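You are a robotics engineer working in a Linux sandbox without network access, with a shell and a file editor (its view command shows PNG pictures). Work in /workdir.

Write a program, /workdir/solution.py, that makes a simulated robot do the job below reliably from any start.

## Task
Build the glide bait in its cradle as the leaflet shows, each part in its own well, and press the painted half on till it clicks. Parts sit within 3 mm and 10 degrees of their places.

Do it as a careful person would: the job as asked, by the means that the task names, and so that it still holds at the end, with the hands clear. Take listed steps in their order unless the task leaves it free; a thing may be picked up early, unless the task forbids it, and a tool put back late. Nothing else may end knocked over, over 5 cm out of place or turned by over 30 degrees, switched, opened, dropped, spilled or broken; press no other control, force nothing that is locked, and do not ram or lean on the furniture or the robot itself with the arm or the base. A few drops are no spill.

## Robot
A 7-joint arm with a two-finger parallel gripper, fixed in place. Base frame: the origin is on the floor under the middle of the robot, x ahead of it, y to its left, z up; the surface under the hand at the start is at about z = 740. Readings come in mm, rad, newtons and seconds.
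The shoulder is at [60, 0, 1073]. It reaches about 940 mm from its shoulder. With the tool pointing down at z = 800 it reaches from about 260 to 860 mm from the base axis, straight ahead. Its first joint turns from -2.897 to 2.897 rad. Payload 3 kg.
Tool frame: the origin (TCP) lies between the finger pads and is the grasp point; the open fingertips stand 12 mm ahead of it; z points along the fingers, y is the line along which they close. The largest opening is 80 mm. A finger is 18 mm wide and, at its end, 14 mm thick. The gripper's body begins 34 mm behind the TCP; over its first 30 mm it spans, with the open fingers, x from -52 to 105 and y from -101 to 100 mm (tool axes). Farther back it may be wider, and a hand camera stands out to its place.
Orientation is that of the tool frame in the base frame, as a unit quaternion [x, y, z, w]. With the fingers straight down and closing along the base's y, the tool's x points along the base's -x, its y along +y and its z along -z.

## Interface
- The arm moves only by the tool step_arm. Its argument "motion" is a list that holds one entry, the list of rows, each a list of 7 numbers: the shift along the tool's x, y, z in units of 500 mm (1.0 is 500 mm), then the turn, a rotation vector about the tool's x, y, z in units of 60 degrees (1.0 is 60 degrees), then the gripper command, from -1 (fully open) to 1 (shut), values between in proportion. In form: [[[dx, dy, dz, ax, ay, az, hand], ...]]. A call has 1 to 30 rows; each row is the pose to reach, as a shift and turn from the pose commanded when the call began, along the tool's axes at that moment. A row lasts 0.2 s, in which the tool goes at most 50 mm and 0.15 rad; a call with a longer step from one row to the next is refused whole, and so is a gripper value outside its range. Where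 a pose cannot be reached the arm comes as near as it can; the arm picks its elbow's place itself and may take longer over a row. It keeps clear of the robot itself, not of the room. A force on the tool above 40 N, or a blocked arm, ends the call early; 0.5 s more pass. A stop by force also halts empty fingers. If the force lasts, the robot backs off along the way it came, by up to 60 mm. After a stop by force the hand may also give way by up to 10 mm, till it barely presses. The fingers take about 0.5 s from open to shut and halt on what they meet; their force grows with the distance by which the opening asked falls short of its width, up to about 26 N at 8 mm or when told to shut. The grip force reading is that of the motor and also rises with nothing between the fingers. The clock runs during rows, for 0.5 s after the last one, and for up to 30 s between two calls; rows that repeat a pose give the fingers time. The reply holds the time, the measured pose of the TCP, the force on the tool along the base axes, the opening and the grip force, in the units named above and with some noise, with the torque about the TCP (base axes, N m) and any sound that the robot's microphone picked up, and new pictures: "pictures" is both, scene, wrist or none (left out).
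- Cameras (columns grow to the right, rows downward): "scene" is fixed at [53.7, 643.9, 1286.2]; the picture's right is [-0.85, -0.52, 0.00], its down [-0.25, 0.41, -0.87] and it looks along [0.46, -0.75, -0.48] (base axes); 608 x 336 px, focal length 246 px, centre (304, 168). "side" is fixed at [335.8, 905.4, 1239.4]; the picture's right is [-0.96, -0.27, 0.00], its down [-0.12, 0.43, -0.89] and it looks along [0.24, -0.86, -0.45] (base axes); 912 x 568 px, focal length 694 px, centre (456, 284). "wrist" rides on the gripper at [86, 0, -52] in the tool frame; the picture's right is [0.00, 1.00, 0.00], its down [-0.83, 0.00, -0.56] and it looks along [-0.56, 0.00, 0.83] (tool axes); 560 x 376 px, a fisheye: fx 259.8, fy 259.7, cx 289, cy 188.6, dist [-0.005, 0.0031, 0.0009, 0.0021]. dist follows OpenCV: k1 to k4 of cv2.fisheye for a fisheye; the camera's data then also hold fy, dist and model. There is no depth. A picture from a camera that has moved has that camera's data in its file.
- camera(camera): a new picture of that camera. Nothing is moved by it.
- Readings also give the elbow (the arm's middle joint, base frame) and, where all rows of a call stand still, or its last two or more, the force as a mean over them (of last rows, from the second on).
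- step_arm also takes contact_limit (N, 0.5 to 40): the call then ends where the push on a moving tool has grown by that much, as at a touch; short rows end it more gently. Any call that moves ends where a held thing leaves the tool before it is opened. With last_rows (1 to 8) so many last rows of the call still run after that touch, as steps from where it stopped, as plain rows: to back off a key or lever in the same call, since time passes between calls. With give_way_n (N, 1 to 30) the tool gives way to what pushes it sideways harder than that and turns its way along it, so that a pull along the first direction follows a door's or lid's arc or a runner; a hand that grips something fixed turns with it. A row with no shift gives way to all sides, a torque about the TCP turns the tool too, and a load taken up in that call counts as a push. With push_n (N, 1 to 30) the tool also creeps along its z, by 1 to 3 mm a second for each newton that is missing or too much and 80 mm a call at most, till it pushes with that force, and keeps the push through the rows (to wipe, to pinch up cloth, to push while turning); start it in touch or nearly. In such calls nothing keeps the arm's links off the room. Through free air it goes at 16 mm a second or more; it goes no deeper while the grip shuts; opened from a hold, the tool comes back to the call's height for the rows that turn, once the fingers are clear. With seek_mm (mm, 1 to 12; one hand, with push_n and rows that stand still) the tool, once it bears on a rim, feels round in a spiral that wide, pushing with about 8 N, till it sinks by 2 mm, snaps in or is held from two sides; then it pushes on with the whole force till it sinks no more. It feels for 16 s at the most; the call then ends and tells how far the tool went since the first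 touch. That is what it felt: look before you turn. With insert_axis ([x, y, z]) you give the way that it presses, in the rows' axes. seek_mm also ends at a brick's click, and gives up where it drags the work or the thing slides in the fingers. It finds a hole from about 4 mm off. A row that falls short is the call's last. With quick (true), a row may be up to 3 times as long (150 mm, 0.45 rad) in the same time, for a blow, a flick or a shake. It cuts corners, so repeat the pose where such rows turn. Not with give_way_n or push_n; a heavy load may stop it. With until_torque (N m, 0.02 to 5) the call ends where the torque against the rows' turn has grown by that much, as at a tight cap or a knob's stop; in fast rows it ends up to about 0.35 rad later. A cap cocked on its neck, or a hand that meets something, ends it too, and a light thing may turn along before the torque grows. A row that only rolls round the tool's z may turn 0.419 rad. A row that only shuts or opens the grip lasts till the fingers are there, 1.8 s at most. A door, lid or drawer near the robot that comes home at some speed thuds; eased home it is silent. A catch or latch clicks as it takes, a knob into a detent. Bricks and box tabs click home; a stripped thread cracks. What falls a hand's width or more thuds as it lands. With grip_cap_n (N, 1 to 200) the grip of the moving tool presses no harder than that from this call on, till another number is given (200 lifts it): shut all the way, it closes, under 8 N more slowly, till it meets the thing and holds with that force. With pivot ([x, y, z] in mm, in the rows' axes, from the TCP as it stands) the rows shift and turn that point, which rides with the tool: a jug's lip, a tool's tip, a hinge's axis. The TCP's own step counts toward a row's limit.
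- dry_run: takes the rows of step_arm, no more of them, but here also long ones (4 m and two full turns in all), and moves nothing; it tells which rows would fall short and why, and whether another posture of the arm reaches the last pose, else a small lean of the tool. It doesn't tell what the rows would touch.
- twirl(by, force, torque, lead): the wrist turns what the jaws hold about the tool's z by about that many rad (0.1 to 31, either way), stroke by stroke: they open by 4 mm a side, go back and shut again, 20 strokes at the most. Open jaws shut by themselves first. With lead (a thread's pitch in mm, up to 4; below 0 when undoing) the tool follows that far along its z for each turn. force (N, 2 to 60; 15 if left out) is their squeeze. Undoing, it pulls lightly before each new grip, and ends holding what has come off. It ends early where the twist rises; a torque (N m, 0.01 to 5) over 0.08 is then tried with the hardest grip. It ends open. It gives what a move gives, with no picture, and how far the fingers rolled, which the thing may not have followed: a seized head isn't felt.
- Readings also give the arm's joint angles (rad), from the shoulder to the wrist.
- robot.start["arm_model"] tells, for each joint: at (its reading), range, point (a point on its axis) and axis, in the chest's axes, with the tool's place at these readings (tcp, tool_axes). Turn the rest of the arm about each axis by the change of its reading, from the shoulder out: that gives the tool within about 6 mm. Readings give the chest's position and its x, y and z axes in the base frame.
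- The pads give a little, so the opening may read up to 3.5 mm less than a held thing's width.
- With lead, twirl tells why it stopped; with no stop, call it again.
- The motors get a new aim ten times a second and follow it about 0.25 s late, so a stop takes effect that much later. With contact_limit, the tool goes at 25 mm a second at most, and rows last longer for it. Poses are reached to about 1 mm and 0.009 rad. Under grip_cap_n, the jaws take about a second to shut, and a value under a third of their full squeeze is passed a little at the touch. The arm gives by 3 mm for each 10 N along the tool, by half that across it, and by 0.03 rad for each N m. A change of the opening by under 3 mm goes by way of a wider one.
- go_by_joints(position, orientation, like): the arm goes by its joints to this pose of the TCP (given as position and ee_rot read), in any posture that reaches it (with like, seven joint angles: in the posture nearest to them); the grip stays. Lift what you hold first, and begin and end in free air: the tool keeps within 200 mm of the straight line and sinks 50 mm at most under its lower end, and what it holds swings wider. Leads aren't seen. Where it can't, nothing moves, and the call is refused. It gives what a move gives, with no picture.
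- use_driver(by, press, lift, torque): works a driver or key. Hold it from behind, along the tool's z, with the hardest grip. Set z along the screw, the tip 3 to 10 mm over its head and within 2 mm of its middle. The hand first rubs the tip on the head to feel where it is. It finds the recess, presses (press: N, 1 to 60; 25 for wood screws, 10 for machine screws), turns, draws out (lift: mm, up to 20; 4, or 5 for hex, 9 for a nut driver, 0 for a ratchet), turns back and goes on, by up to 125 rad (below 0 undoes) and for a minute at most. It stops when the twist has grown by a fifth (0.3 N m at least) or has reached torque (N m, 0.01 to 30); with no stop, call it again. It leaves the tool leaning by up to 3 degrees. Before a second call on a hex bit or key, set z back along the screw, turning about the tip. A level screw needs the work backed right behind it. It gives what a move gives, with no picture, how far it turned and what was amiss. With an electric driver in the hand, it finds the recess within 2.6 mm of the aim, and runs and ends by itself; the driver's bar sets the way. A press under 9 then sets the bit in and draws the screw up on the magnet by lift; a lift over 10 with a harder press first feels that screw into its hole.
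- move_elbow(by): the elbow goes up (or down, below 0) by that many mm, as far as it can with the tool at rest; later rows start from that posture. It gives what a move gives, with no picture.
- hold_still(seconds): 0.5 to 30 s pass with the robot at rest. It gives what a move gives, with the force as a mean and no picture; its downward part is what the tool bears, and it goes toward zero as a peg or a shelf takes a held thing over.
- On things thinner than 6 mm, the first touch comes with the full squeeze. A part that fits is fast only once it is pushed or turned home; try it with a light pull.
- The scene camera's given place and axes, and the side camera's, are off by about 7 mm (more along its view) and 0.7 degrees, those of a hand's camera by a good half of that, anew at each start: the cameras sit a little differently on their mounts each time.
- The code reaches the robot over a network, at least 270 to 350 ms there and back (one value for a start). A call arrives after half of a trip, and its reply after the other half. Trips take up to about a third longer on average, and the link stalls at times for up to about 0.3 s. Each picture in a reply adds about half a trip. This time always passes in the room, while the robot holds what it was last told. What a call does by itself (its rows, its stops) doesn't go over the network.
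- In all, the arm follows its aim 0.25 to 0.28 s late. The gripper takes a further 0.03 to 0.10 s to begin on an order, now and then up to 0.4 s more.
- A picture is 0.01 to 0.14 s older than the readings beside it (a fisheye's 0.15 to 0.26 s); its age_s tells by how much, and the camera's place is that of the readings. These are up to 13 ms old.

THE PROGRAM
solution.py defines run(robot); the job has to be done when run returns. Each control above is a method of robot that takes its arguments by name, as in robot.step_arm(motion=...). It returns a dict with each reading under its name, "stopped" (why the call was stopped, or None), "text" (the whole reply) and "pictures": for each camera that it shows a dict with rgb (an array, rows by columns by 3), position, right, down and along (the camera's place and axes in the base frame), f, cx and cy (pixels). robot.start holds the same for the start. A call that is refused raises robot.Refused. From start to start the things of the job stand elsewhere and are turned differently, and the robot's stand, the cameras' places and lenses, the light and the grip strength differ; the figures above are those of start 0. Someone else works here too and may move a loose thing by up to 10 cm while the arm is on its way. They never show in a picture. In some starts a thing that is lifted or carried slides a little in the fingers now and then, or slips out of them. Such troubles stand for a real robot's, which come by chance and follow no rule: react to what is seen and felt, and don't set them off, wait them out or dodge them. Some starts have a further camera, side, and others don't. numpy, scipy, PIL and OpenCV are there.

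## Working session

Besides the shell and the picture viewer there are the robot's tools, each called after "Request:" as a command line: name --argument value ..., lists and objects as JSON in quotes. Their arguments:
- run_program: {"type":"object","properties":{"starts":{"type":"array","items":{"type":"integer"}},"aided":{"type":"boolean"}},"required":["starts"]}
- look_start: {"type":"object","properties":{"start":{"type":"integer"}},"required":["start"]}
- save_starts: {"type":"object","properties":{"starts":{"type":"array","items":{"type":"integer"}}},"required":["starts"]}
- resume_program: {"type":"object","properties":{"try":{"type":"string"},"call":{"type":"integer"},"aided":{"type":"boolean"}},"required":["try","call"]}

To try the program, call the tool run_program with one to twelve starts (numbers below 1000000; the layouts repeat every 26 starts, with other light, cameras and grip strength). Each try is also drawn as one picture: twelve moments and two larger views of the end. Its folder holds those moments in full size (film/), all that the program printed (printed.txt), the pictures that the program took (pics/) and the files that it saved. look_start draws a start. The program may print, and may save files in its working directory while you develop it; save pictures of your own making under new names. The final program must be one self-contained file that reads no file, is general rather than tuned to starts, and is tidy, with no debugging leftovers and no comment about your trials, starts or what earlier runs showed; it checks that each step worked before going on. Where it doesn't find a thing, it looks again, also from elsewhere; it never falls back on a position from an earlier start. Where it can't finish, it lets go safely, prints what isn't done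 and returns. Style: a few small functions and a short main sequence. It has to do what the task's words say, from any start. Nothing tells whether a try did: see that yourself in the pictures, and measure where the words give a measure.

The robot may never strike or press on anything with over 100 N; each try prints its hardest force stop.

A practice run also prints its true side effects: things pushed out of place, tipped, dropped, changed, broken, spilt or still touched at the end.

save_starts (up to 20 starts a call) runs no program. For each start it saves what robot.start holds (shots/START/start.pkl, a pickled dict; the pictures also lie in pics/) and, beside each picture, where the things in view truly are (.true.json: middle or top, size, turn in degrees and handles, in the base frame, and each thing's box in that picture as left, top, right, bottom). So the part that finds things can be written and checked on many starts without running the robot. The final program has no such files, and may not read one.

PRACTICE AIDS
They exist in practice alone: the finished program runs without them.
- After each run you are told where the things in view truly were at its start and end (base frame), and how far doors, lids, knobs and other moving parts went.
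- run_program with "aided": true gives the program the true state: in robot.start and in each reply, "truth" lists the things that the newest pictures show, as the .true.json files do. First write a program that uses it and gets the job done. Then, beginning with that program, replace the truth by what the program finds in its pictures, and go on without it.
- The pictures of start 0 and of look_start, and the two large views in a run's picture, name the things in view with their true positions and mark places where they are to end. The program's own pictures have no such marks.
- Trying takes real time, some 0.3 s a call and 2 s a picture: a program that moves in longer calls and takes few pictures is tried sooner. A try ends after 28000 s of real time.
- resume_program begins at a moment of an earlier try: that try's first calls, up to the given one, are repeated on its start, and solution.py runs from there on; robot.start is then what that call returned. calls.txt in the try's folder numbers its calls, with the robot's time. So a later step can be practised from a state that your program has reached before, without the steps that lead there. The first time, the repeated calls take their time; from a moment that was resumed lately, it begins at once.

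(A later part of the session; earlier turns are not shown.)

```bash
cd /workdir; cat src/40_arm.py src/50_bench.py
```

```text
# ------------------------------------------------------------------------------------------------- the arm
def azimuth(p):
    return np.degrees(np.arctan2(p[..., 1] - SHOULDER[1], p[..., 0] - SHOULDER[0]))


def to_turns(T):
    """Tool poses as rows of x, y, z, a lean about x and about y, and a yaw on the side that the wrist allows."""
    axis = np.cross(-UP, T[..., :3, 2])
    lean = unit(axis) * angle(-UP, T[..., :3, 2])[..., None]
    level = Rot.from_rotvec(-lean, degrees=True).as_matrix() @ T[..., :3, :3] @ DOWN
    middle = azimuth(T[..., :3, 3]) + WRIST_MIDDLE
    yaw = (np.degrees(np.arctan2(level[..., 1, 0], level[..., 0, 0])) - middle + 180) % 360 - 180 + middle
    return np.concatenate([T[..., :3, 3], lean[..., :2], yaw[..., None]], -1)


def from_turns(q):
    lean, yaw = Rot.from_rotvec(q[..., 3:] * (1, 1, 0), degrees=True), Rot.from_rotvec(q[..., 3:] * UP, degrees=True)
    return pose(q[..., :3], (lean * yaw).as_matrix() @ DOWN)


def path(poses, step=40, turn=7.5):
    """The poses in steps from the first of the given ones through the others, with a halt at each."""
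    corners, steps = to_turns(np.array(poses)), []
    for a, b in zip(corners[:-1], corners[1:]):
        n = max(norm(b[:3] - a[:3]) / step, norm(b[3:] - a[3:]) / turn)
        steps += list(np.linspace(a, b, int(n) + 2))
    return from_turns(np.array(steps[1:]))


def in_reach(T, spare=0):
    """Which of the tool poses the arm can take."""
    p, along = T[..., :3, 3] - SHOULDER, T[..., :3, 2]
    side = unit(np.cross(UP, p))
    wrist = p - 207 * along - 88 * unit(np.cross(along, side))
    span, out = norm(wrist, axis=-1), np.cross(side, UP)
    forearm = np.arccos(np.clip((392.8 ** 2 + span ** 2 - 326.6 ** 2) / (2 * 392.8 * span), -1, 1))
    lean_out = np.arctan2(np.sum(along * out, -1), -along[..., 2])
    bend = 77.9 - np.degrees(lean_out + forearm - np.arcsin(wrist[..., 2] / span))
    roll = to_turns(T)[..., 5] - azimuth(T[..., :3, 3]) - WRIST_MIDDLE
    return (span < 712 - spare) & (span > 270) & (bend > spare - 27) & (abs(roll) < 152 - spare)


class Arm:
    """The robot, with the pose last commanded (`aim`), the one last measured (`tool`) and the sounds heard."""

    def __init__(self, robot):
        self.robot, self.reply, self.sounds = robot, robot.start, ""
        self.aim, self.grip = self.tool, self.reply["opening"]
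        self.mount = pose(CAMERA_AT @ CAMERA_AXES)

    @property
    def tool(self):
        return pose(self.reply["position"], Rot.from_quat(self.reply["ee_rot"]).as_matrix())

    @property
    def view(self):
        return View(self.reply["pictures"]["wrist"], self.tool, self.reply["opening"], self.mount)

    def send(self, poses, **options):
        """One call of step_arm.  Tells whether it ran to its end."""
        steps = inv(self.aim) @ np.array(poses)
        rows = np.c_[steps[:, :3, 3] / 500, rotvec(steps) / 60, np.full(len(steps), max(1 - self.grip / 40, -1))]
        self.reply = self.robot.step_arm(motion=[rows.tolist()], **options)
        self.sounds += str(self.reply.get("heard", ""))
        note("HEARD", self.reply["heard"]) if self.reply.get("heard") else 0  #dev
        done = not self.reply["stopped"] and "out of reach" not in self.reply["text"]
        if "on the row's line" in self.reply["text"]:
            line = unit((poses[-1] - self.aim)[:3, 3])
            self.aim = pose(line * (line @ (self.tool - self.aim)[:3, 3])) @ self.aim
        else:
            self.aim = poses[-1] if done else self.tool
        return done

    def move(self, *poses, step=40, rest=0, pictures="none", **options):
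        """Moves through the poses and rests there for so many rows.  Tells whether nothing stopped it."""
        steps = path([self.aim, *poses], step)
        steps = [*steps, *[steps[-1]] * rest]
        while len(steps) > 22:
            if not self.send(steps[:20], **options):
                return False
            steps = steps[20:]
        return self.send(steps, pictures=pictures, **options)

    def go(self, *poses, rest=1, **options):
        """Moves through free air and tells whether the arm got there.  It misses one pose much as it does the next,
        so the aim is drawn toward the pose measured at the end."""
        arrived = self.move(*poses, rest=rest, **options)
        if self.reply["stopped"]:
            raise Trouble(self.reply["stopped"])
        off = inv(self.aim) @ self.tool
        note("off", (self.tool - self.aim)[:3, 3], rotvec(off))  #dev
        self.aim = self.aim @ pose(0.7 * off[:3, 3], rot(*0.7 * rotvec(off)))
        return arrived

    def unwind(self):
        """Takes the plain posture, with the elbow over the arm's plane, for the present pose."""
        plain = [np.radians(azimuth(self.aim[:3, 3])), 0, 0, 2.4, 0, 0.8, 0]
        with suppress(self.robot.Refused):
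            self.reply = self.robot.go_by_joints(position=self.aim[:3, 3].tolist(), like=plain,
                                                 orientation=Rot.from_matrix(self.aim[:3, :3]).as_quat().tolist())
        note("UNWOUND", np.array(self.reply["joint angles"]), (self.tool - self.aim)[:3, 3], self.reply["stopped"])  #dev
        self.aim = self.tool

    def fingers(self, opening):
        self.grip = opening
        self.send([self.aim])

    def holds(self, width):
        """Whether the shut fingers hold something of that width, or of any if it is None."""
        return self.reply["opening"] > 1 and (width is None or width - 4.2 < self.reply["opening"] < width + 1.5)

    def picture(self, *poses, step=40):
        """Moves through the poses, as far as it can, and takes a picture at rest."""
        if not self.go(*poses, step=step, rest=4, pictures="wrist"):
            self.go(self.aim, rest=2, pictures="wrist")
        return self.view


def aimed(target, R, distance, right=0, up=20):
    """The tool pose, turned by R, in whose picture the target shows so many degrees off the middle."""
    ray = unit(np.stack(np.broadcast_arrays(np.tan(np.radians(right)), -np.tan(np.radians(up)), 1), -1))
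    local = CAMERA_AT + np.asarray(distance)[..., None] * ray @ CAMERA_AXES.T
    return pose(target - np.einsum("...ij,...j->...i", R, local), R)


# ------------------------------------------------------------------------------------------------- the bench
HAND = np.vstack([box_points(low, high, 14 if high[2] > -100 else 28) for low, high in HAND_BOXES])
HAND = HAND[(HAND[:, 2] > -62) | (abs(HAND[:, 0]) > 53) | (abs(HAND[:, 1]) > 54) | (abs(HAND[:, 0]) == 34)]
FINGER = np.vstack([box_points((-FINGER_HALF, 0, -4), (FINGER_HALF, FINGER_THICK, TIP), 6),
                    box_points((-FINGER_HALF, 2, -30), (FINGER_HALF, 24, -17), 9)])


def finger_points(opening):
    one = FINGER + (0, opening / 2, 0)
    return np.vstack([one, one * (1, -1, 1)])


def cells(points):
    """The rows and columns of bench points in the maps."""
    return tuple(np.clip(np.round(points[..., k] - axis[0]), 0, len(axis) - 1).astype(int)
                 for k, axis in ((1, MAP_Y), (0, MAP_X)))


def grown(image, by):
    return cv2.dilate(image.astype(np.uint8) if image.dtype == bool else image,
                      cv2.getStructuringElement(cv2.MORPH_ELLIPSE, (2 * by + 1,) * 2))


def stamp(heights, points, top=None):
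    """Raises a height map under the convex outline of the points."""
    hull = cv2.convexHull(np.int32(cells(points)[::-1]).T)
    x, y, w, h = cv2.boundingRect(hull)
    mask, box = cv2.fillConvexPoly(np.zeros((h, w), np.uint8), np.int32(hull - (x, y)), 1), heights[y:y + h, x:x + w]
    np.maximum(box, points[:, 2].max() if top is None else top, out=box, where=mask > 0)


def fixtures(sheet=pose((0, SHEET_FOOT, 0))):
    """The height map of what stands on the bench anyway, with the middle of the leaflet's foot at the given pose."""
    heights = np.full((len(MAP_Y), len(MAP_X)), TABLE_Z, np.float32)
    for box in [BOARD, CRADLE, WALL, *BLOCKS]:
        stamp(heights, rectangle(*box[:4]), box[4])
    for box in BINS:
        stamp(heights, rounded(*box[:4], 20), box[4])
    for post in POSTS:
        stamp(heights, circle(4, 8, post), 0)
    x, y, _ = np.moveaxis(plane_points(inv(sheet), MAP_X, MAP_Y, 0), -1, 0)
    return np.maximum(heights, TABLE_Z + y * SHEET_SLOPE * (abs(x) < SHEET_HALF + 1), dtype=np.float32)


def sheet_pose(brightness):
    """Where the leaflet's foot and its sides part the light paper from the dark table in a map."""
    x, y, turn = grid(np.arange(-24, 25, 2), SHEET_FOOT + np.arange(-10, 24), np.arange(-5, 5.1, 0.5)).T
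    poses, rise = pose(np.c_[x, y, 0 * x], rot(z=turn)), 0
    for inward, sign in ((2, 1), (-2, -1)):
        rim = np.vstack([grid(np.arange(-200, 201, 16), [inward]),
                         grid((SHEET_HALF - inward) * np.array([1, -1]), np.arange(3, 12))])
        rise += sign * brightness[cells(apply(poses, at_height(rim, 0)))].sum(1)
    return poses[rise.argmax()] @ pose((0, (BOARD_Z - TABLE_Z) / 2, 0))


class Thing:
    """Something loose.  Till it has been located, only the kinds it may be, its rough outline, how much it stands
    out (weight) and how far off it may lie (doubt) are known."""

    def __init__(self, kinds, outline, weight=1., doubt=6):
        self.kinds, self.outline, self.weight, self.doubt, self.T = kinds, outline, weight, doubt, None

    @property
    def middle(self):
        return (self.outline.min(0) + self.outline.max(0)) / 2

    def put(self, kind, T):
        self.kinds, self.T, self.outline, self.doubt = [kind], T, apply(T, SHAPES[kind].points), 6
        if kind == "painted half":
            self.outline = apply(T, at_height(OUTLINE, HALF_THICK))
        return self

    def covers(self, point):
        return norm(self.outline[:, :2] - point[:2], axis=1).min() < 9

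    def solids(self):
        """Convex pieces that cover it: a part's peg is taller than its wire or plate."""
        if self.T is None or self.kinds[0] in RADII or self.kinds[0] in COLOURS:
            return [self.outline]
        peg = (abs(SHAPES[self.kinds[0]].points[:, :2]) < (6.1, 3.1)).all(1)
        return [self.outline[peg], self.outline[~peg]]


class Bench:
    """What is known of the bench: its frame, the halves, the loose parts and the seated ones by their wells.
    `face` is the bait's frame, which has some play in the cradle; `give` is how far the hand may nudge the leaflet
    and the bins back; `failed` lists the tool poses at which a grip or a setting-in has not worked."""

    def __init__(self, frame):
        self.frame, self.face, self.ground, self.grey, self.give = frame, frame, fixtures(), None, 0
        self.halves, self.loose, self.seated, self.failed = {}, [], {}, []

    def local(self, points):
        return apply(inv(self.frame), points)

    def well(self, well):
        return self.face @ pose((*well[1:], SEAT_Z))

    def put_half(self, name, T):
        self.halves[name] = Thing([], None).put(name, T)

    def follow(self, views, *held):
        """Follows the bait's play in the cradle.  Tells whether the pictures show it there."""
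        shape = face_shape([well for well in LEAFLET if well not in self.seated])
        solids = [solid for thing in (*self.seated.values(), *held) for solid in thing.solids()]
        views = [view.past(solids) for view in views]
        for reaches, enough in ((NEAR, 0.8), ((5, *NEAR), 0.9)):
            T = fit(shape, self.face, views, reaches, (1, 1, 0.02, 0.005, 0.005, 0.4))
            share = match(shape, T, views)[0]
            note("face", (inv(self.frame) @ T)[:3, 3], heading(inv(self.frame) @ T), match(shape, T, views))  #dev
            if share > enough:
                self.face = T
                break
        self.put_half("lower half", self.face)
        for well, thing in self.seated.items():
            thing.put(well[0], self.well(well))
        return share > 0.45

    def buried(self, T):
        """Whether a part at that pose would lie deeper in the lower half than a seated one."""
        point = apply(inv(self.face), T[:3, 3])
        return point[2] < -1.5 and inside(OUTLINE, point[None, :2])[0]

    def heights(self, without=None):
        behind = (MAP_Y > BOARD[3] + 1)[:, None]
        heights = np.where(behind, np.minimum(self.ground, np.roll(self.ground, self.give, 0)), self.ground)
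        for thing in [*self.halves.values(), *self.loose, *self.seated.values()]:
            for solid in thing.solids() if thing is not without and thing.weight > 0.2 else []:
                stamp(heights, self.local(solid))
        return heights

    def grounds(self, thing):
        """The heights of the level grounds near a thing, the wells' floors too, in the base frame."""
        around = at_height(grid(*[np.arange(-thing.doubt - 8, thing.doubt + 9)] * 2), 0)
        near = self.heights(thing)[cells(self.local(thing.middle + around))]
        levels = [z for z in (TABLE_Z, BOARD_Z, CRADLE_Z, 0) if (abs(near - z) < 0.5).sum() > 40]
        return self.frame[2, 3] + np.array(levels + [SEAT_Z - 9] * (0 in levels) or [np.median(near)])

    def promise(self, thing):
        """How well worth a look a loose thing is: less so with each failure at its place."""
        return min(thing.weight, 1) * 0.6 ** sum(norm((T[:3, 3] - thing.middle)[:2]) < 25 for T in self.failed)

    def gaps(self, tools, opening, without=None, load=np.zeros((0, 3)), margin=1):
        """For each tool pose, the least height over what is under them: of the fingers with their load, and of
        the hand less a margin."""
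        tools = (inv(self.frame) @ tools).astype(np.float32)
        for points, heights in ((np.vstack([finger_points(opening), load]), grown(self.heights(without), margin)),
                                (HAND, grown(self.heights(), 7) + 2)):
            moved = (apply(batch, points) for batch in np.array_split(tools, len(tools) // 500 + 1))
            yield np.concatenate([(P[..., 2] - heights[cells(P)]).min(1) for P in moved])

    def room(self, *pose_and_opening, **carried):
        return np.minimum(*self.gaps(*pose_and_opening, **carried))

    def take_stock(self, views):
        """Lists the loose things in the pictures: fins by their colour, the others by standing out."""
        odd, colour, free, self.grey = mosaic(views, self.frame)
        tint = cv2.GaussianBlur(colour[..., ::2] - colour[..., 1:2], (0, 0), 1)
        hue = np.where(free & (norm(tint, axis=2) > 0.6), np.degrees(np.arctan2(tint[..., 1], tint[..., 0])), 180)
        self.ground, self.loose = fixtures(sheet_pose(colour.mean(2))), []
        for cloth in patches(abs(hue + 5) < 20, 2500):
            stamp(self.ground, cloth, CLOTH_TOP)
        taken = self.heights() > CRADLE_Z - 1
        free &= ~taken
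        doubtful = (grown(taken & (MAP_Y < BOARD[3])[:, None], 14) | grown(self.ground > BOARD_Z + 1, 4)) > 0
        for kind, (low, high) in HUES.items():
            found = patches(free & (hue > low) & (hue < high), 200)
            sizes = [np.minimum(norm(tint[cells(p)], axis=1), 2) @ np.where(doubtful[cells(p)], 0.3, 1) for p in found]
            if found and all(well[0] != kind for well in self.seated):
                fin = Thing([kind], self.rough_outline(found[np.argmax(sizes)]))
                self.loose.append(fin)
        free &= self.heights() == self.ground
        doubtful |= (grown(self.heights() > self.ground, 16) > 0) | (MAP_Y > SHEET_FOOT + 35)[:, None]
        odd, tint = cv2.GaussianBlur(odd * free, (0, 0), 4), cv2.GaussianBlur(tint, (0, 0), 1.7)
        for j, i in np.argwhere((odd == grown(odd, 10)) & (odd > 0.14) & free):
            off = {kind: norm(tint[j, i] - TINTS[kind]) for kind in TINTS}
            kinds = [kind for kind in TINTS if off[kind] < min(off.values()) + 0.25]
            outline = self.rough_outline(circle(10, 8, (MAP_X[i], MAP_Y[j])))
            self.loose.append(Thing(kinds, outline, odd[j, i] * (0.25 if doubtful[j, i] else 1)))

    def mislay(self, thing, point, weight=3):
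        """Lists a part as lying loose somewhere round a point."""
        thing.outline = self.rough_outline(circle(20, 8, self.local(point)[:2]))
        thing.T, thing.weight, thing.doubt = None, weight, 24
        self.loose = [other for other in self.loose if other is not thing] + [thing]

    def rough_outline(self, xy):
        ground = min(np.median(self.ground[cells(xy)]), CRADLE_Z)
        return apply(self.frame, np.vstack([at_height(xy, ground), at_height(xy, ground + 19)]))


def patches(mask, least):
    """The bench points of each patch of a map with so many cells at least, the largest first."""
    _, labels, stats, _ = cv2.connectedComponentsWithStats(cv2.morphologyEx(np.uint8(mask), cv2.MORPH_OPEN, np.ones((3, 3))))
    large = [k + 1 for k in np.argsort(-stats[1:, 4]) if stats[k + 1, 4] >= least]
    return [np.argwhere(labels == k)[:, ::-1] + (MAP_X[0], MAP_Y[0]) for k in large]
```

```bash
cd /workdir; cat src/60_plan.py src/70_look.py
```

```text
# ------------------------------------------------------------------------------------------------- planning
def route(bench, start, end, opening, via=(), **carried):
    """The lowest clear way between two tool poses, over the given points, as the poses to go through."""
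    first, last = to_turns(np.array([start, end]))
    corners = first + np.minimum(np.linspace(0, 1 + len(via) / 4, len(via) + 2), 1)[:, None] * (last - first)
    corners[1:-1, :2] = np.reshape(via, (-1, 3))[:, :2]
    corners, ways = from_turns(corners), [[end]] * (not len(via))
    for lift, back in grid([0, 15, 35, 70, 120, 180], [0, 50, 120]):
        top = max(start[2, 3], end[2, 3]) + lift
        ways.append([pose(at_height(T[:2, 3] - back * unit(T[:2, 3] - SHOULDER[:2]), top), T[:3, :3])
                     for T in corners] + [end])
    steps = [path([start, *way], 9, 5) for way in ways]
    gaps = np.split(bench.room(np.concatenate([[start, end], *steps]), opening, **carried),
                    np.cumsum([2] + [len(s) for s in steps[:-1]]))
    enough = min(gaps[0].min() - 0.5, 8)
    faults = [max(enough - gap.min(), 0) + 0.5 * (~in_reach(s, -4)).sum() for gap, s in zip(gaps[1:], steps)]
    return ways[np.argmin(faults)]


def detour(bench, start, end):
    """The points by which a part comes to its well from the side, so as not to pass over the seated ones."""
    (x0, y0, _), (x1, _, _) = bench.local(start[:3, 3]), bench.local(end[:3, 3])
    return apply(bench.frame, [(x, 72 * np.sign(y0), 0) for x in (np.clip(x0, -190, 190), x1)])


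def awkwardness(tools):
    """A cost for tool poses that lean, twist the wrist or lie at the edge of the arm's reach."""
    q = to_turns(tools)
    roll = q[:, 5] - azimuth(q[:, :3]) - WRIST_MIDDLE
    return np.square(norm(q[:, 3:5], axis=1) / 30) + np.square(roll / 150) ** 2 + 0.7 * ~in_reach(tools, 14)


def next_look(bench, thing, earlier, tool, opening):
    """A tool pose for a close, open view of the thing from another side than in the earlier ones, or None."""
    size = norm(thing.outline[:, :2] - thing.middle[:2], axis=1).max()
    yaw, pitch, farther, right, up = grid(np.arange(0, 360, 15), [-20, 0, 15], [0, 25, 60, 110], [-28, 0, 28],
                                          [-5, 19]).T
    yaw = yaw + to_turns(tool)[5]
    tools = aimed(thing.middle, rot(z=yaw) @ rot(y=pitch) @ DOWN, 90 + 0.8 * size + farther, right, up)
    rays = apply(tools, [CAMERA_AT])[:, 0] - thing.middle
    cost = farther / 25 + awkwardness(tools) + np.maximum(angle(rays, UP) - 30, 0) / 8 + 0.5 * (right == 0)
    cost += abs(to_turns(tools)[:, 5] - to_turns(tool)[5]) / 70
    if earlier:
        cost += np.maximum(50 - np.min([angle(rays, view.eye - thing.middle) for view in earlier], 0), 0) / 6
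    sights = bench.local(thing.middle + unit(rays)[:, None] * np.arange(18, 110, 4)[:, None])
    cost += 6 * (sights[..., 2] < grown(bench.ground, 9)[cells(sights)]).any(1)
    cost += 12 * (sights[..., 2] < bench.ground[cells(sights)]).any(1)
    cost[~in_reach(tools, 6) | (bench.room(tools, opening) < 8)] = np.inf
    return tools[cost.argmin()] if np.isfinite(cost.min()) else None


def grips_on(kind, side, width, face, pitches):
    """The grips on two faces of a peg, whose half sizes are given; `side` turns y across them."""
    pitch, deep, aside = grid(pitches, np.arange(-5, 8), np.arange(-10, 11, 2)).T
    tools = pose(R=side @ rot(y=pitch) @ DOWN) @ pose(np.c_[aside, 0 * deep, deep - TIP])
    touching = grid(np.linspace(-face[0], face[0], 6), [0], np.linspace(-face[1], face[1], 16)) @ side.T
    x, _, z = np.moveaxis(apply(inv(tools), touching), -1, 0)
    cover = np.clip(np.minimum(FINGER_HALF - abs(x), TIP - z) / 2 + 0.5, 0, 1).mean(1) * face[1] / 7.5
    on_edge = abs(x).min(1) > FINGER_HALF - 2.5
    x, y, z = np.moveaxis(apply(inv(tools), SHAPES[kind].points), -1, 0)
    in_the_way = (abs(y) > width / 2 + 0.3) & (abs(x) < FINGER_HALF + 1.1) & (z < TIP + 1.1) | (z < -28)
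    ok = (cover > 0.12) & ~in_the_way.any(1)
    cost = 14 * np.maximum(0.38 - cover, 0) + np.square(aside / 7) + np.maximum(deep - 3, 0) / 10 + 3 * on_edge
    return tools[ok], np.full(ok.sum(), width), cost[ok]


@cache
def grips(kind):
    """The ways to hold a part: tool poses in its frame, the widths between the fingers, and costs."""
    if kind in RADII:
        r = RADII[kind]
        sets = [(rot(), 2 * r, (1, 7.5), np.arange(-90, 90, 5)), (rot(x=90), 18, (0.7 * r, 0.7 * r), [0])]
    else:
        sets = [(rot(z=turn), *((12, (2.5, 7.5)) if turn % 180 else (6, (5, 7.5))), np.arange(-180, 180, 6))
                for turn in (0, 90, 180, 270)]
        sets += [(rot(x=turn) @ rot(y=90), 18, (2, 5), np.arange(0, 360, 15)) for turn in (-90, 90)]
    return [np.concatenate(column) for column in zip(*[grips_on(kind, *one) for one in sets])]


def righted(kind, T):
    """The part's pose and those into which the closing fingers would tip a leaning peg, each with the angle and
    with the width that the fingers have to close on for it."""
    up, found = T[2, :3], [(T, 0, 0)]
    for k, width, axis in ((0, 12, (0, 1, 0)), (1, 6, (-1, 0, 0))) if kind not in RADII else ():
        lean = np.degrees(np.arctan(up[k] / (up[2] + 1e-9)))
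        if 6 < abs(lean) < 52 and abs(up[1 - k]) < 0.6:
            foot = pose(np.eye(3)[k] * (1 - width / 2) * np.sign(up[k]) - 9 * UP * np.sign(up[2]))
            found += [(T @ foot @ pose(R=rot(*np.multiply(axis, share * lean))) @ inv(foot), abs(share * lean), width)
                      for share in (0.35, 0.7, 1)]
    return found


class Plan(NamedTuple):
    """How to take a part: the tool's pose for it, the grip in the part's frame, and where the part is to go."""
    pick: np.ndarray
    grip: np.ndarray
    width: float
    opening: float
    place: np.ndarray
    into_well: bool
    cost: float


def cheapest(bench, tools, costs, opening, without):
    """For each grip (a column of tool poses), the best of those that are in reach and clear: its row and cost."""
    costs = np.where(-tools[..., 2, 2] > 0.55, costs, np.inf)
    open_ = np.isfinite(costs)
    costs[open_] += np.where(in_reach(tools[open_]), awkwardness(tools[open_]), np.inf)
    for failed in bench.failed:
        off = inv(failed) @ tools
        costs += 3 * ((norm(off[..., :3, 3], axis=-1) < 14) & (abs(off[..., 1, 1]) > 0.9) & (off[..., 2, 2] > 0.96))
    openings = np.broadcast_to(opening, costs.shape)
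    for width in np.unique(openings):
        chosen = np.isfinite(costs) & (openings == width)
        if chosen.any():
            fingers, hand = bench.gaps(tools[chosen], width, without)
            tight = next(bench.gaps(tools[chosen], width, without, margin=4)) < 0
            costs[chosen] += np.where(np.minimum(fingers, hand) > 0.6, 0.5 / np.maximum(fingers, 0.6) + 1.5 * tight
                                      + 2 / (np.maximum(hand, 0) + 1), np.inf)
    return costs.argmin(0), costs.min(0)


def plan_move(bench, thing, places, place_costs, into_well):
    """The best way to take the thing to one of the places (poses of the part), or None."""
    kind = thing.kinds[0]
    holds, widths, costs = grips(kind)
    short = np.maximum(1 - apply(holds, [(-FINGER_HALF, 0, TIP), (FINGER_HALF, 0, TIP)])[..., 2].min(1), 0)
    if into_well:
        over_plate = (widths == 12) | (kind != "tail fin")
        costs = np.where((short < 4) & (holds[:, 2, 2] < -0.8) & over_plate, costs + short / 2.5, np.inf)
    usable = np.flatnonzero(np.isfinite(costs))
    variants = [(T @ S, *rest) for T, *rest in righted(kind, thing.T) for S in equals(kind)]
    starts, tips, needed = map(np.array, zip(*variants))
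    tipping = np.where((needed[:, None] == widths[usable]) | (tips[:, None] == 0), tips[:, None] / 14, np.inf)
    gaps = 8 + 2 * np.round(tips / 5)[:, None]
    picks = starts[:, None] @ holds[usable]
    rows, pick_costs = cheapest(bench, picks, tipping + costs[usable], widths[usable] + gaps, thing)
    order = np.argsort(pick_costs)[:np.isfinite(pick_costs).sum()]
    turns = np.unique(np.round(holds[usable[order], :3, :3], 3) + 0, axis=0, return_inverse=True)[1]
    best = [k for turn in np.unique(turns) for k in order[turns == turn][:40 if into_well else 12]]
    if not best:
        return None
    chosen = usable[best]
    ends = places[:, None] @ pose(short[chosen, None] * UP * into_well)
    spots, total = cheapest(bench, ends @ holds[chosen], place_costs[:, None] + pick_costs[best], widths[chosen], thing)
    k = total.argmin()
    if np.isinf(total[k]):
        return None
    row, g = rows[best[k]], chosen[k]
    return Plan(picks[row, best[k]], holds[g], widths[g], widths[g] + gaps[row, 0], ends[spots[k], k], into_well, total[k])


def plan_insertion(bench, thing, well):
    places = bench.well(well) @ np.array([S for S in equals(well[0]) if S[2, 2] > 0])
    return plan_move(bench, thing, places, np.zeros(len(places)), True)


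def free_spot(bench, thing):
    """A point of the table in front of the cradle with nothing near it."""
    heights = bench.heights(thing)
    spots = [xy for xy in grid([0, 90, -90, 180, -180, 270, -270], [-160, -210])
             if heights[cells(xy + grid(*[np.arange(-80, 81, 2)] * 2))].max() < BOARD_Z - 1]
    if not spots:
        raise Trouble("there is no room on the table")
    spot = min(spots, key=lambda xy: norm(xy - bench.local(thing.middle)[:2] / 3))
    return apply(bench.frame, at_height(spot, TABLE_Z))


def standing(kind, R, spot):
    """The poses of a part, turned by R, that just touches the table at the spot."""
    return pose(spot - (R[..., 2, :] @ SHAPES[kind].points.T).min(-1)[..., None] * UP, R)


def plan_parking(bench, thing):
    """A way to stand the thing up on a free spot of the table; or to set a fin on its plate's edge, from which it
    falls upright; or else to lay the thing there as it is."""
    kind, spot = thing.kinds[0], free_spot(bench, thing)
    tilts = np.array([(0, 0), (6, 0), (-6, 0), (0, 6), (0, -6), (0, 12), (0, -12)])
    choices = [(rot(*tilts.T), np.square(norm(tilts, axis=1) / 6))]
    if kind in PLATES and thing.T[2, 2] < 0:
        choices += [(rot(x=np.array([45, 60, 75]) * np.sign(RESTS[kind][0][1])), np.arange(3.))]
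    choices += [((thing.T @ equals(kind))[:, :3, :3], np.zeros(len(equals(kind))))]
    for stances, costs in choices:
        yaw, k = grid(np.arange(0, 360, 30), np.arange(len(costs))).T
        R = rot(z=yaw) @ stances[k]
        astray = angle(R[:, :, 0], bench.face[:3, 0]) / 90 * (kind not in RADII)
        if kind in PLATES and stances[0, 2, 2] < 0:      # it is turned over best with its plate toward the robot
            astray = angle(R @ SHAPES[kind].points.mean(0), -bench.face[:3, 1]) / 30
        plan = plan_move(bench, thing, standing(kind, R, spot), costs[k] + astray, False)
        if plan:
            return plan


def plan_tipping(bench, thing):
    """For a fin that stands on its edge, the tool's poses before and after a push that tips it upright, or None."""
    if thing.kinds[0] not in PLATES or abs(thing.T[2, 2]) > 0.4:
        return None
    ahead, level = -unit(thing.T[:3, 2] * (1, 1, 0)), thing.outline[:, 2].max() - 8
    point = at_height(thing.outline[thing.outline[:, 2] > level, :2].mean(0), level + TIP)
    turns = rot(z=np.degrees(np.arctan2(ahead[1], ahead[0])) + np.arange(0, 360, 90)) @ DOWN
    starts, ends = pose(point - 22 * ahead, turns), pose(point + 15 * ahead, turns)
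    clear = in_reach(starts) & in_reach(ends) & (bench.room(starts, 0) > 1) & (bench.room(ends, 0, thing) > 1)
    k = (awkwardness(starts) + np.array([0, 1, 0, 1]) + 100 * ~clear).argmin()
    return (starts[k], ends[k]) if clear[k] else None


def plan_fetching(bench, thing):
    """A way to bring a part out of a far or tight place, holding it by whatever comes between the fingers."""
    kind, plans = thing.kinds[0], []
    yaw, pitch, roll, aside, high = grid(np.arange(0, 360, 10), [-32, -20, 0, 20, 32, 42, 50], [-12, 0, 12],
                                         [-14, -7, 0, 7, 14], [1.5, 5, 10]).T
    R = rot(z=yaw) @ rot(y=pitch) @ rot(x=roll) @ DOWN
    tools = pose(thing.T[:3, 3], R) @ pose(np.c_[aside, 0 * aside, 0 * aside - TIP])
    lowest = apply(tools, finger_points(24))[..., 2].min(1)
    tools = tools @ pose(((thing.outline[:, 2].min() + high - lowest) / R[:, 2, 2])[:, None] * UP)
    for tool in tools[in_reach(tools)]:
        x, y, z = apply(inv(tool), thing.outline).T
        between, firm = (abs(x) < FINGER_HALF + 1.5) & (z < TIP + 1.5), (abs(x) < FINGER_HALF - 1) & (z < TIP - 2)
        if firm.sum() > 10 and np.ptp(y[between]) < 50 and z.min() > -28:
            tool = tool @ pose((0, (y[between].min() + y[between].max()) / 2, 0))
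            plans.append((tool, 40 / firm.sum() + np.ptp(y[between]) / 10, 4 * np.ceil(np.ptp(y[between]) / 4) + 6))
    if plans:
        tools, costs, openings = map(np.array, zip(*plans))
        costs = cheapest(bench, tools[None], costs[None], openings[None], thing)[1]
        if np.isfinite(costs.min()):
            pick, spot = tools[costs.argmin()], free_spot(bench, thing)
            place = standing(kind, rot(z=azimuth(spot) - azimuth(pick[:3, 3])) @ thing.T[:3, :3], spot)
            return Plan(pick, inv(thing.T) @ pick, None, openings[costs.argmin()], place, False, costs.min())


def plan_step(bench, thing, well):
    """What to do with a part next: take it to its well, or first to the table where it can be held better."""
    for bench.give in (0, 8, 16, 24):
        plan = plan_insertion(bench, thing, well)
        if not plan or plan.cost > 7 and thing.weight < 2:
            plan = plan_parking(bench, thing) or plan_fetching(bench, thing) or plan
        if plan:
            break
    note("give", bench.give) if bench.give else 0  #dev
    bench.give = 0
    return plan


# ------------------------------------------------------------------------------------------------- looking
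def mind_posture(arm, bench):
    """The elbow drifts aside with time, till the shoulder turns over.  That is undone high above the cradle."""
    if abs(arm.reply["joint angles"][2]) > 1.1:
        above = apply(bench.frame, (0, -30, 200))
        if arm.go(*route(bench, arm.aim, pose(above, rot(z=azimuth(above)) @ DOWN), arm.reply["opening"])):
            arm.unwind()


def travel(arm, bench, end, step=40, rest=1, pictures="none", **carried):
    """Takes the tool to a pose on a clear way, and on a new one from wherever the arm falls short."""
    for _ in range(3):
        if not carried:
            mind_posture(arm, bench)
        if arm.go(*route(bench, arm.aim, end, arm.reply["opening"], **carried), step=step, rest=rest, pictures=pictures):
            return
        note("SHORT", bench.local(arm.tool[:3, 3]), bench.local(end[:3, 3]))  #dev
        carried.pop("via", None)
    raise Trouble("the arm fell short")


def look_from(arm, bench, tool, **options):
    travel(arm, bench, tool, rest=4, pictures="wrist", **options)
    return arm.view


def likeliest(name, views):
    """The rough pose of a large thing from the first view that shows it plainly, or else from the best one."""
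    best = None, 0.42
    for view in views:
        T, likely = spot(name, view)
        note("spot", name, T[:3, 3], heading(T), likely)  #dev
        best = max(best, (T, likely), key=lambda item: item[1])
        if likely > 0.55:
            break
    if best[0] is None:
        raise Trouble(f"the {name} is not to be seen")
    return best[0]


def first_views(arm):
    """The fixed camera's view, then those of the hand as it turns on the spot."""
    yield SceneView(arm.robot.start["pictures"]["scene"])
    here = arm.aim[:3, 3]
    for turn in (0, -70, 70, 140):
        yield arm.picture(pose(here, rot(z=azimuth(here) + turn) @ DOWN))


def overview(arm, bench):
    """Views of the bench from high above."""
    tag("overview")  #dev
    for xy in ((0, -20), (-170, -110), (170, -110)):
        yield look_from(arm, bench, bench.frame @ pose((*xy, 240), rot(z=90) @ DOWN))


def look_over(arm, bench, T, count):
    """Pictures of a large thing from poses that differ as much as can be."""
    along, yaw, pitch, right = grid([-75, 0, 75], np.linspace(-1, 1, 9) * (30 + 10 * count), [-12, 0, 28], [-20, 20]).T
    R = rot(z=azimuth(T[:3, 3]) + WRIST_MIDDLE + yaw) @ rot(y=pitch) @ DOWN
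    tools = aimed(apply(T, along[:, None] * (1, 0, 0)), R, 165, right, 12)
    tools = tools[in_reach(tools, 10) & (bench.room(tools, 80) > 15)]
    if not len(tools):
        raise Trouble("there is no room for a look")
    q, chosen = to_turns(tools) / (100, 100, 100, 25, 25, 80), [awkwardness(tools).argmin()]
    while len(chosen) < count:
        chosen.append(norm(q[:, None] - q[chosen], axis=2).min(1).argmax())
    return [look_from(arm, bench, tools[k]) for k in sorted(chosen, key=lambda k: q[k, 5])]


def locate_large(arm, bench, name, T=None, calibrate=False):
    """The exact pose of the cradle or of a half, which is expected at T, if that is given.  The painted half's
    outline tells little about its tilt, so a level pose on one of the grounds is preferred for it."""
    shape, mount = SHAPES[name], arm.mount.copy()
    for _ in range(3):
        T = likeliest(name, overview(arm, bench)) if T is None else T
        tag("cal" if calibrate else name)  #dev
        views, found = look_over(arm, bench, T, 8 if calibrate else 5 if shape.painted else 3), []
        starts = [(T, (30, 30, 10, 2, 2, 10), 0)]
        starts += [(pose(at_height(T[:2, 3], bench.frame[2, 3] + z), rot(z=heading(T))), LEVEL, credit)
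                   for z, credit in LID_LEVELS if shape.painted]
        for (start, spread, credit), flip in product(starts, (0, 180)):
            arm.mount[:] = mount
            T = fit(shape, start @ pose(R=rot(z=flip)), views, FAR, spread, calibrate=calibrate)
            found.append((match(shape, T, views)[0] + credit, T, arm.mount.copy()))
        share, T, arm.mount[:] = max(found, key=lambda item: item[0])
        note("located", name, bench.local(T[:3, 3]), rotvec(inv(bench.frame) @ T), [f[0] for f in found])  #dev
        if share > 0.72:
            return T
        T, arm.mount[:] = None, mount
    raise Trouble(f"the {name} could not be located")


def get_bearings(arm):
    """Finds the bench and the lower half, and calibrates the camera on the way."""
    T = raised(likeliest("cradle", first_views(arm)), -CRADLE_Z)
    bench = Bench(T if apply(inv(T), SHOULDER)[1] < 0 else T @ pose(R=rot(z=180)))
    bench.put_half("lower half", locate_large(arm, bench, "lower half", calibrate=True))
    note("mount", arm.mount[:3, 3] - CAMERA_AT @ CAMERA_AXES, rotvec(arm.mount))  #dev
    bench.frame = bench.face = levelled(locate_large(arm, bench, "cradle"))
    return bench


def survey(arm, bench, shift=0):
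    """Goes over the whole bench and lists the loose parts."""
    views = []
    tag("survey")  #dev
    for k, x in enumerate((-390, -220, 50, 230, 410)):
        for y in (-190, -70, 50, 170)[::(-1) ** (k + 1)]:
            tool = bench.frame @ pose((x + shift, y + 86 - shift, TABLE_Z + 147), rot(z=90) @ DOWN)
            while not in_reach(tool, 8) and norm(tool[:2, 3]) > 500:
                tool[:2, 3] -= 10 * unit(tool[:2, 3] - SHOULDER[:2])
            views.append(look_from(arm, bench, tool))
    bench.take_stock(views)
    note("stock", [(t.kinds[0][:3], *bench.local(t.middle)[:2].round().astype(int).tolist(), round(float(t.weight), 2)) for t in bench.loose if t.weight > 0.17])  #dev


def locate(arm, bench, thing):
    """Finds out what the thing is and how it lies.  Returns the pictures of it, or None if nothing is there."""
    views = []
    others = [other.T[:3, 3] for other in (*bench.loose, *bench.seated.values())
              if other.T is not None and other is not thing]
    tag("locate")  #dev
    while len(views) < 4 and (tool := next_look(bench, thing, views, arm.aim, arm.reply["opening"])) is not None:
        views.append(look_from(arm, bench, tool))
        if len(views) < 2:
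            continue
        kind, T = identify(thing, views, bench.grounds(thing), others, leaning=len(views) > 2)
        share, tint = match(SHAPES[kind], T, views)[0], tint_at(T[:3, 3], views, bench.grey)
        if RADII.get(kind) == 6:
            kind = min(("weight", "rattle"), key=lambda kind: norm(tint - TINTS[kind]))
        note("see", thing.kinds, thing.weight, kind, bench.local(T[:3, 3]), "up", T[2, :3], share, tint, T=T, kind=kind)  #dev
        if share > (0.6 if len(views) == 2 or thing.weight < 0.25 else 0.52) and tinted_like(kind, tint) and not bench.buried(T):
            thing.put(kind, rested(kind, T)).weight = max(thing.weight, 0.3)
            bench.loose = [other for other in bench.loose if other.T is not None or not thing.covers(other.middle)]
            return views
        if share < (0.33 if thing.weight > 0.2 else 0.5) and (kind not in PLATES or thing.doubt > 6):
            break
    bench.loose.remove(thing)


def find(arm, bench, kind):
    """A loose part of the kind, located, and the pictures of it.  Fainter marks are looked at only after new
    surveys, and last of all the cradle is searched."""
    for least, shift in ((0.2, 25), (0.08, -20), (0, None)):
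        for thing in sorted(bench.loose, key=bench.promise, reverse=True):
            if kind in thing.kinds and bench.promise(thing) > least and thing in bench.loose:
                views = locate(arm, bench, thing)
                if views and thing.kinds == [kind]:
                    return thing, views
        if shift is not None:
            survey(arm, bench, shift)
            for point in grid(np.arange(-125, 126, 50), [-22, 15], [0]):
                bench.mislay(Thing([kind], None), apply(bench.face, point), 0.07)
    raise Trouble(f"no {kind} is to be found")


def seat_height(bench, well, views):
    """How far the peg in a well stands above its place; infinite if it is not seen there."""
    shape, place = SHAPES[well[0]], bench.well(well)
    starts = [raised(place, z) for z in (0, 3, 6, 9)]
    if well[0] in PLATES:
        out = unit(shape.points.mean(0) * (1, 1, 0))
        edge = pose(out * (38 if well[0] == "tail fin" else 11))
        starts += [place @ edge @ pose(R=rot(*tilt * np.cross(UP, out))) @ inv(edge) for tilt in (3, 6, 9, 12)]
    found = [fit(shape, T, views, NEAR[1:], (0.3, 0.3, 2, 2, 2, 2), between=True) for T in starts]
    share, height = max([(match(shape, T, views, True)[0], (T - place)[2, 3]) for T in found if (T - place)[2, 3] > -2]
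                        + [(0.45, np.inf)])
    note("seat", well[0], height, share)  #dev
    return height


def look_at(arm, bench, thing, count):
    """Close pictures of a thing from different sides."""
    views = []
    tag("look at")  #dev
    for _ in range(count):
        tool = next_look(bench, thing, views, arm.aim, arm.reply["opening"])
        views += [] if tool is None else [look_from(arm, bench, tool)]
    return views


def in_hand(kind, held, view):
    """The held thing's pose in the tool's frame: as before, unless the picture shows that it has slid down."""
    shape, T = SHAPES[kind], view.tool @ held
    found = [fit(shape, view.tool @ raised(held, slide), [view], NEAR, (0.25, 0.2, 1.5, 0.5, 1.5, 0.5), held[:3, :3].T,
                 between=True) for slide in (0, 2, 4, 6, 8)]
    share, slide = max((match(shape, F, [view], True)[0], (inv(view.tool) @ F - held)[2, 3]) for F in found)
    note("in hand", slide, match(shape, T, [view], True)[0], share, view.opening, T0=T, kind=kind)  #dev
    return raised(held, slide) if share > match(shape, T, [view], True)[0] + 0.15 else held
```

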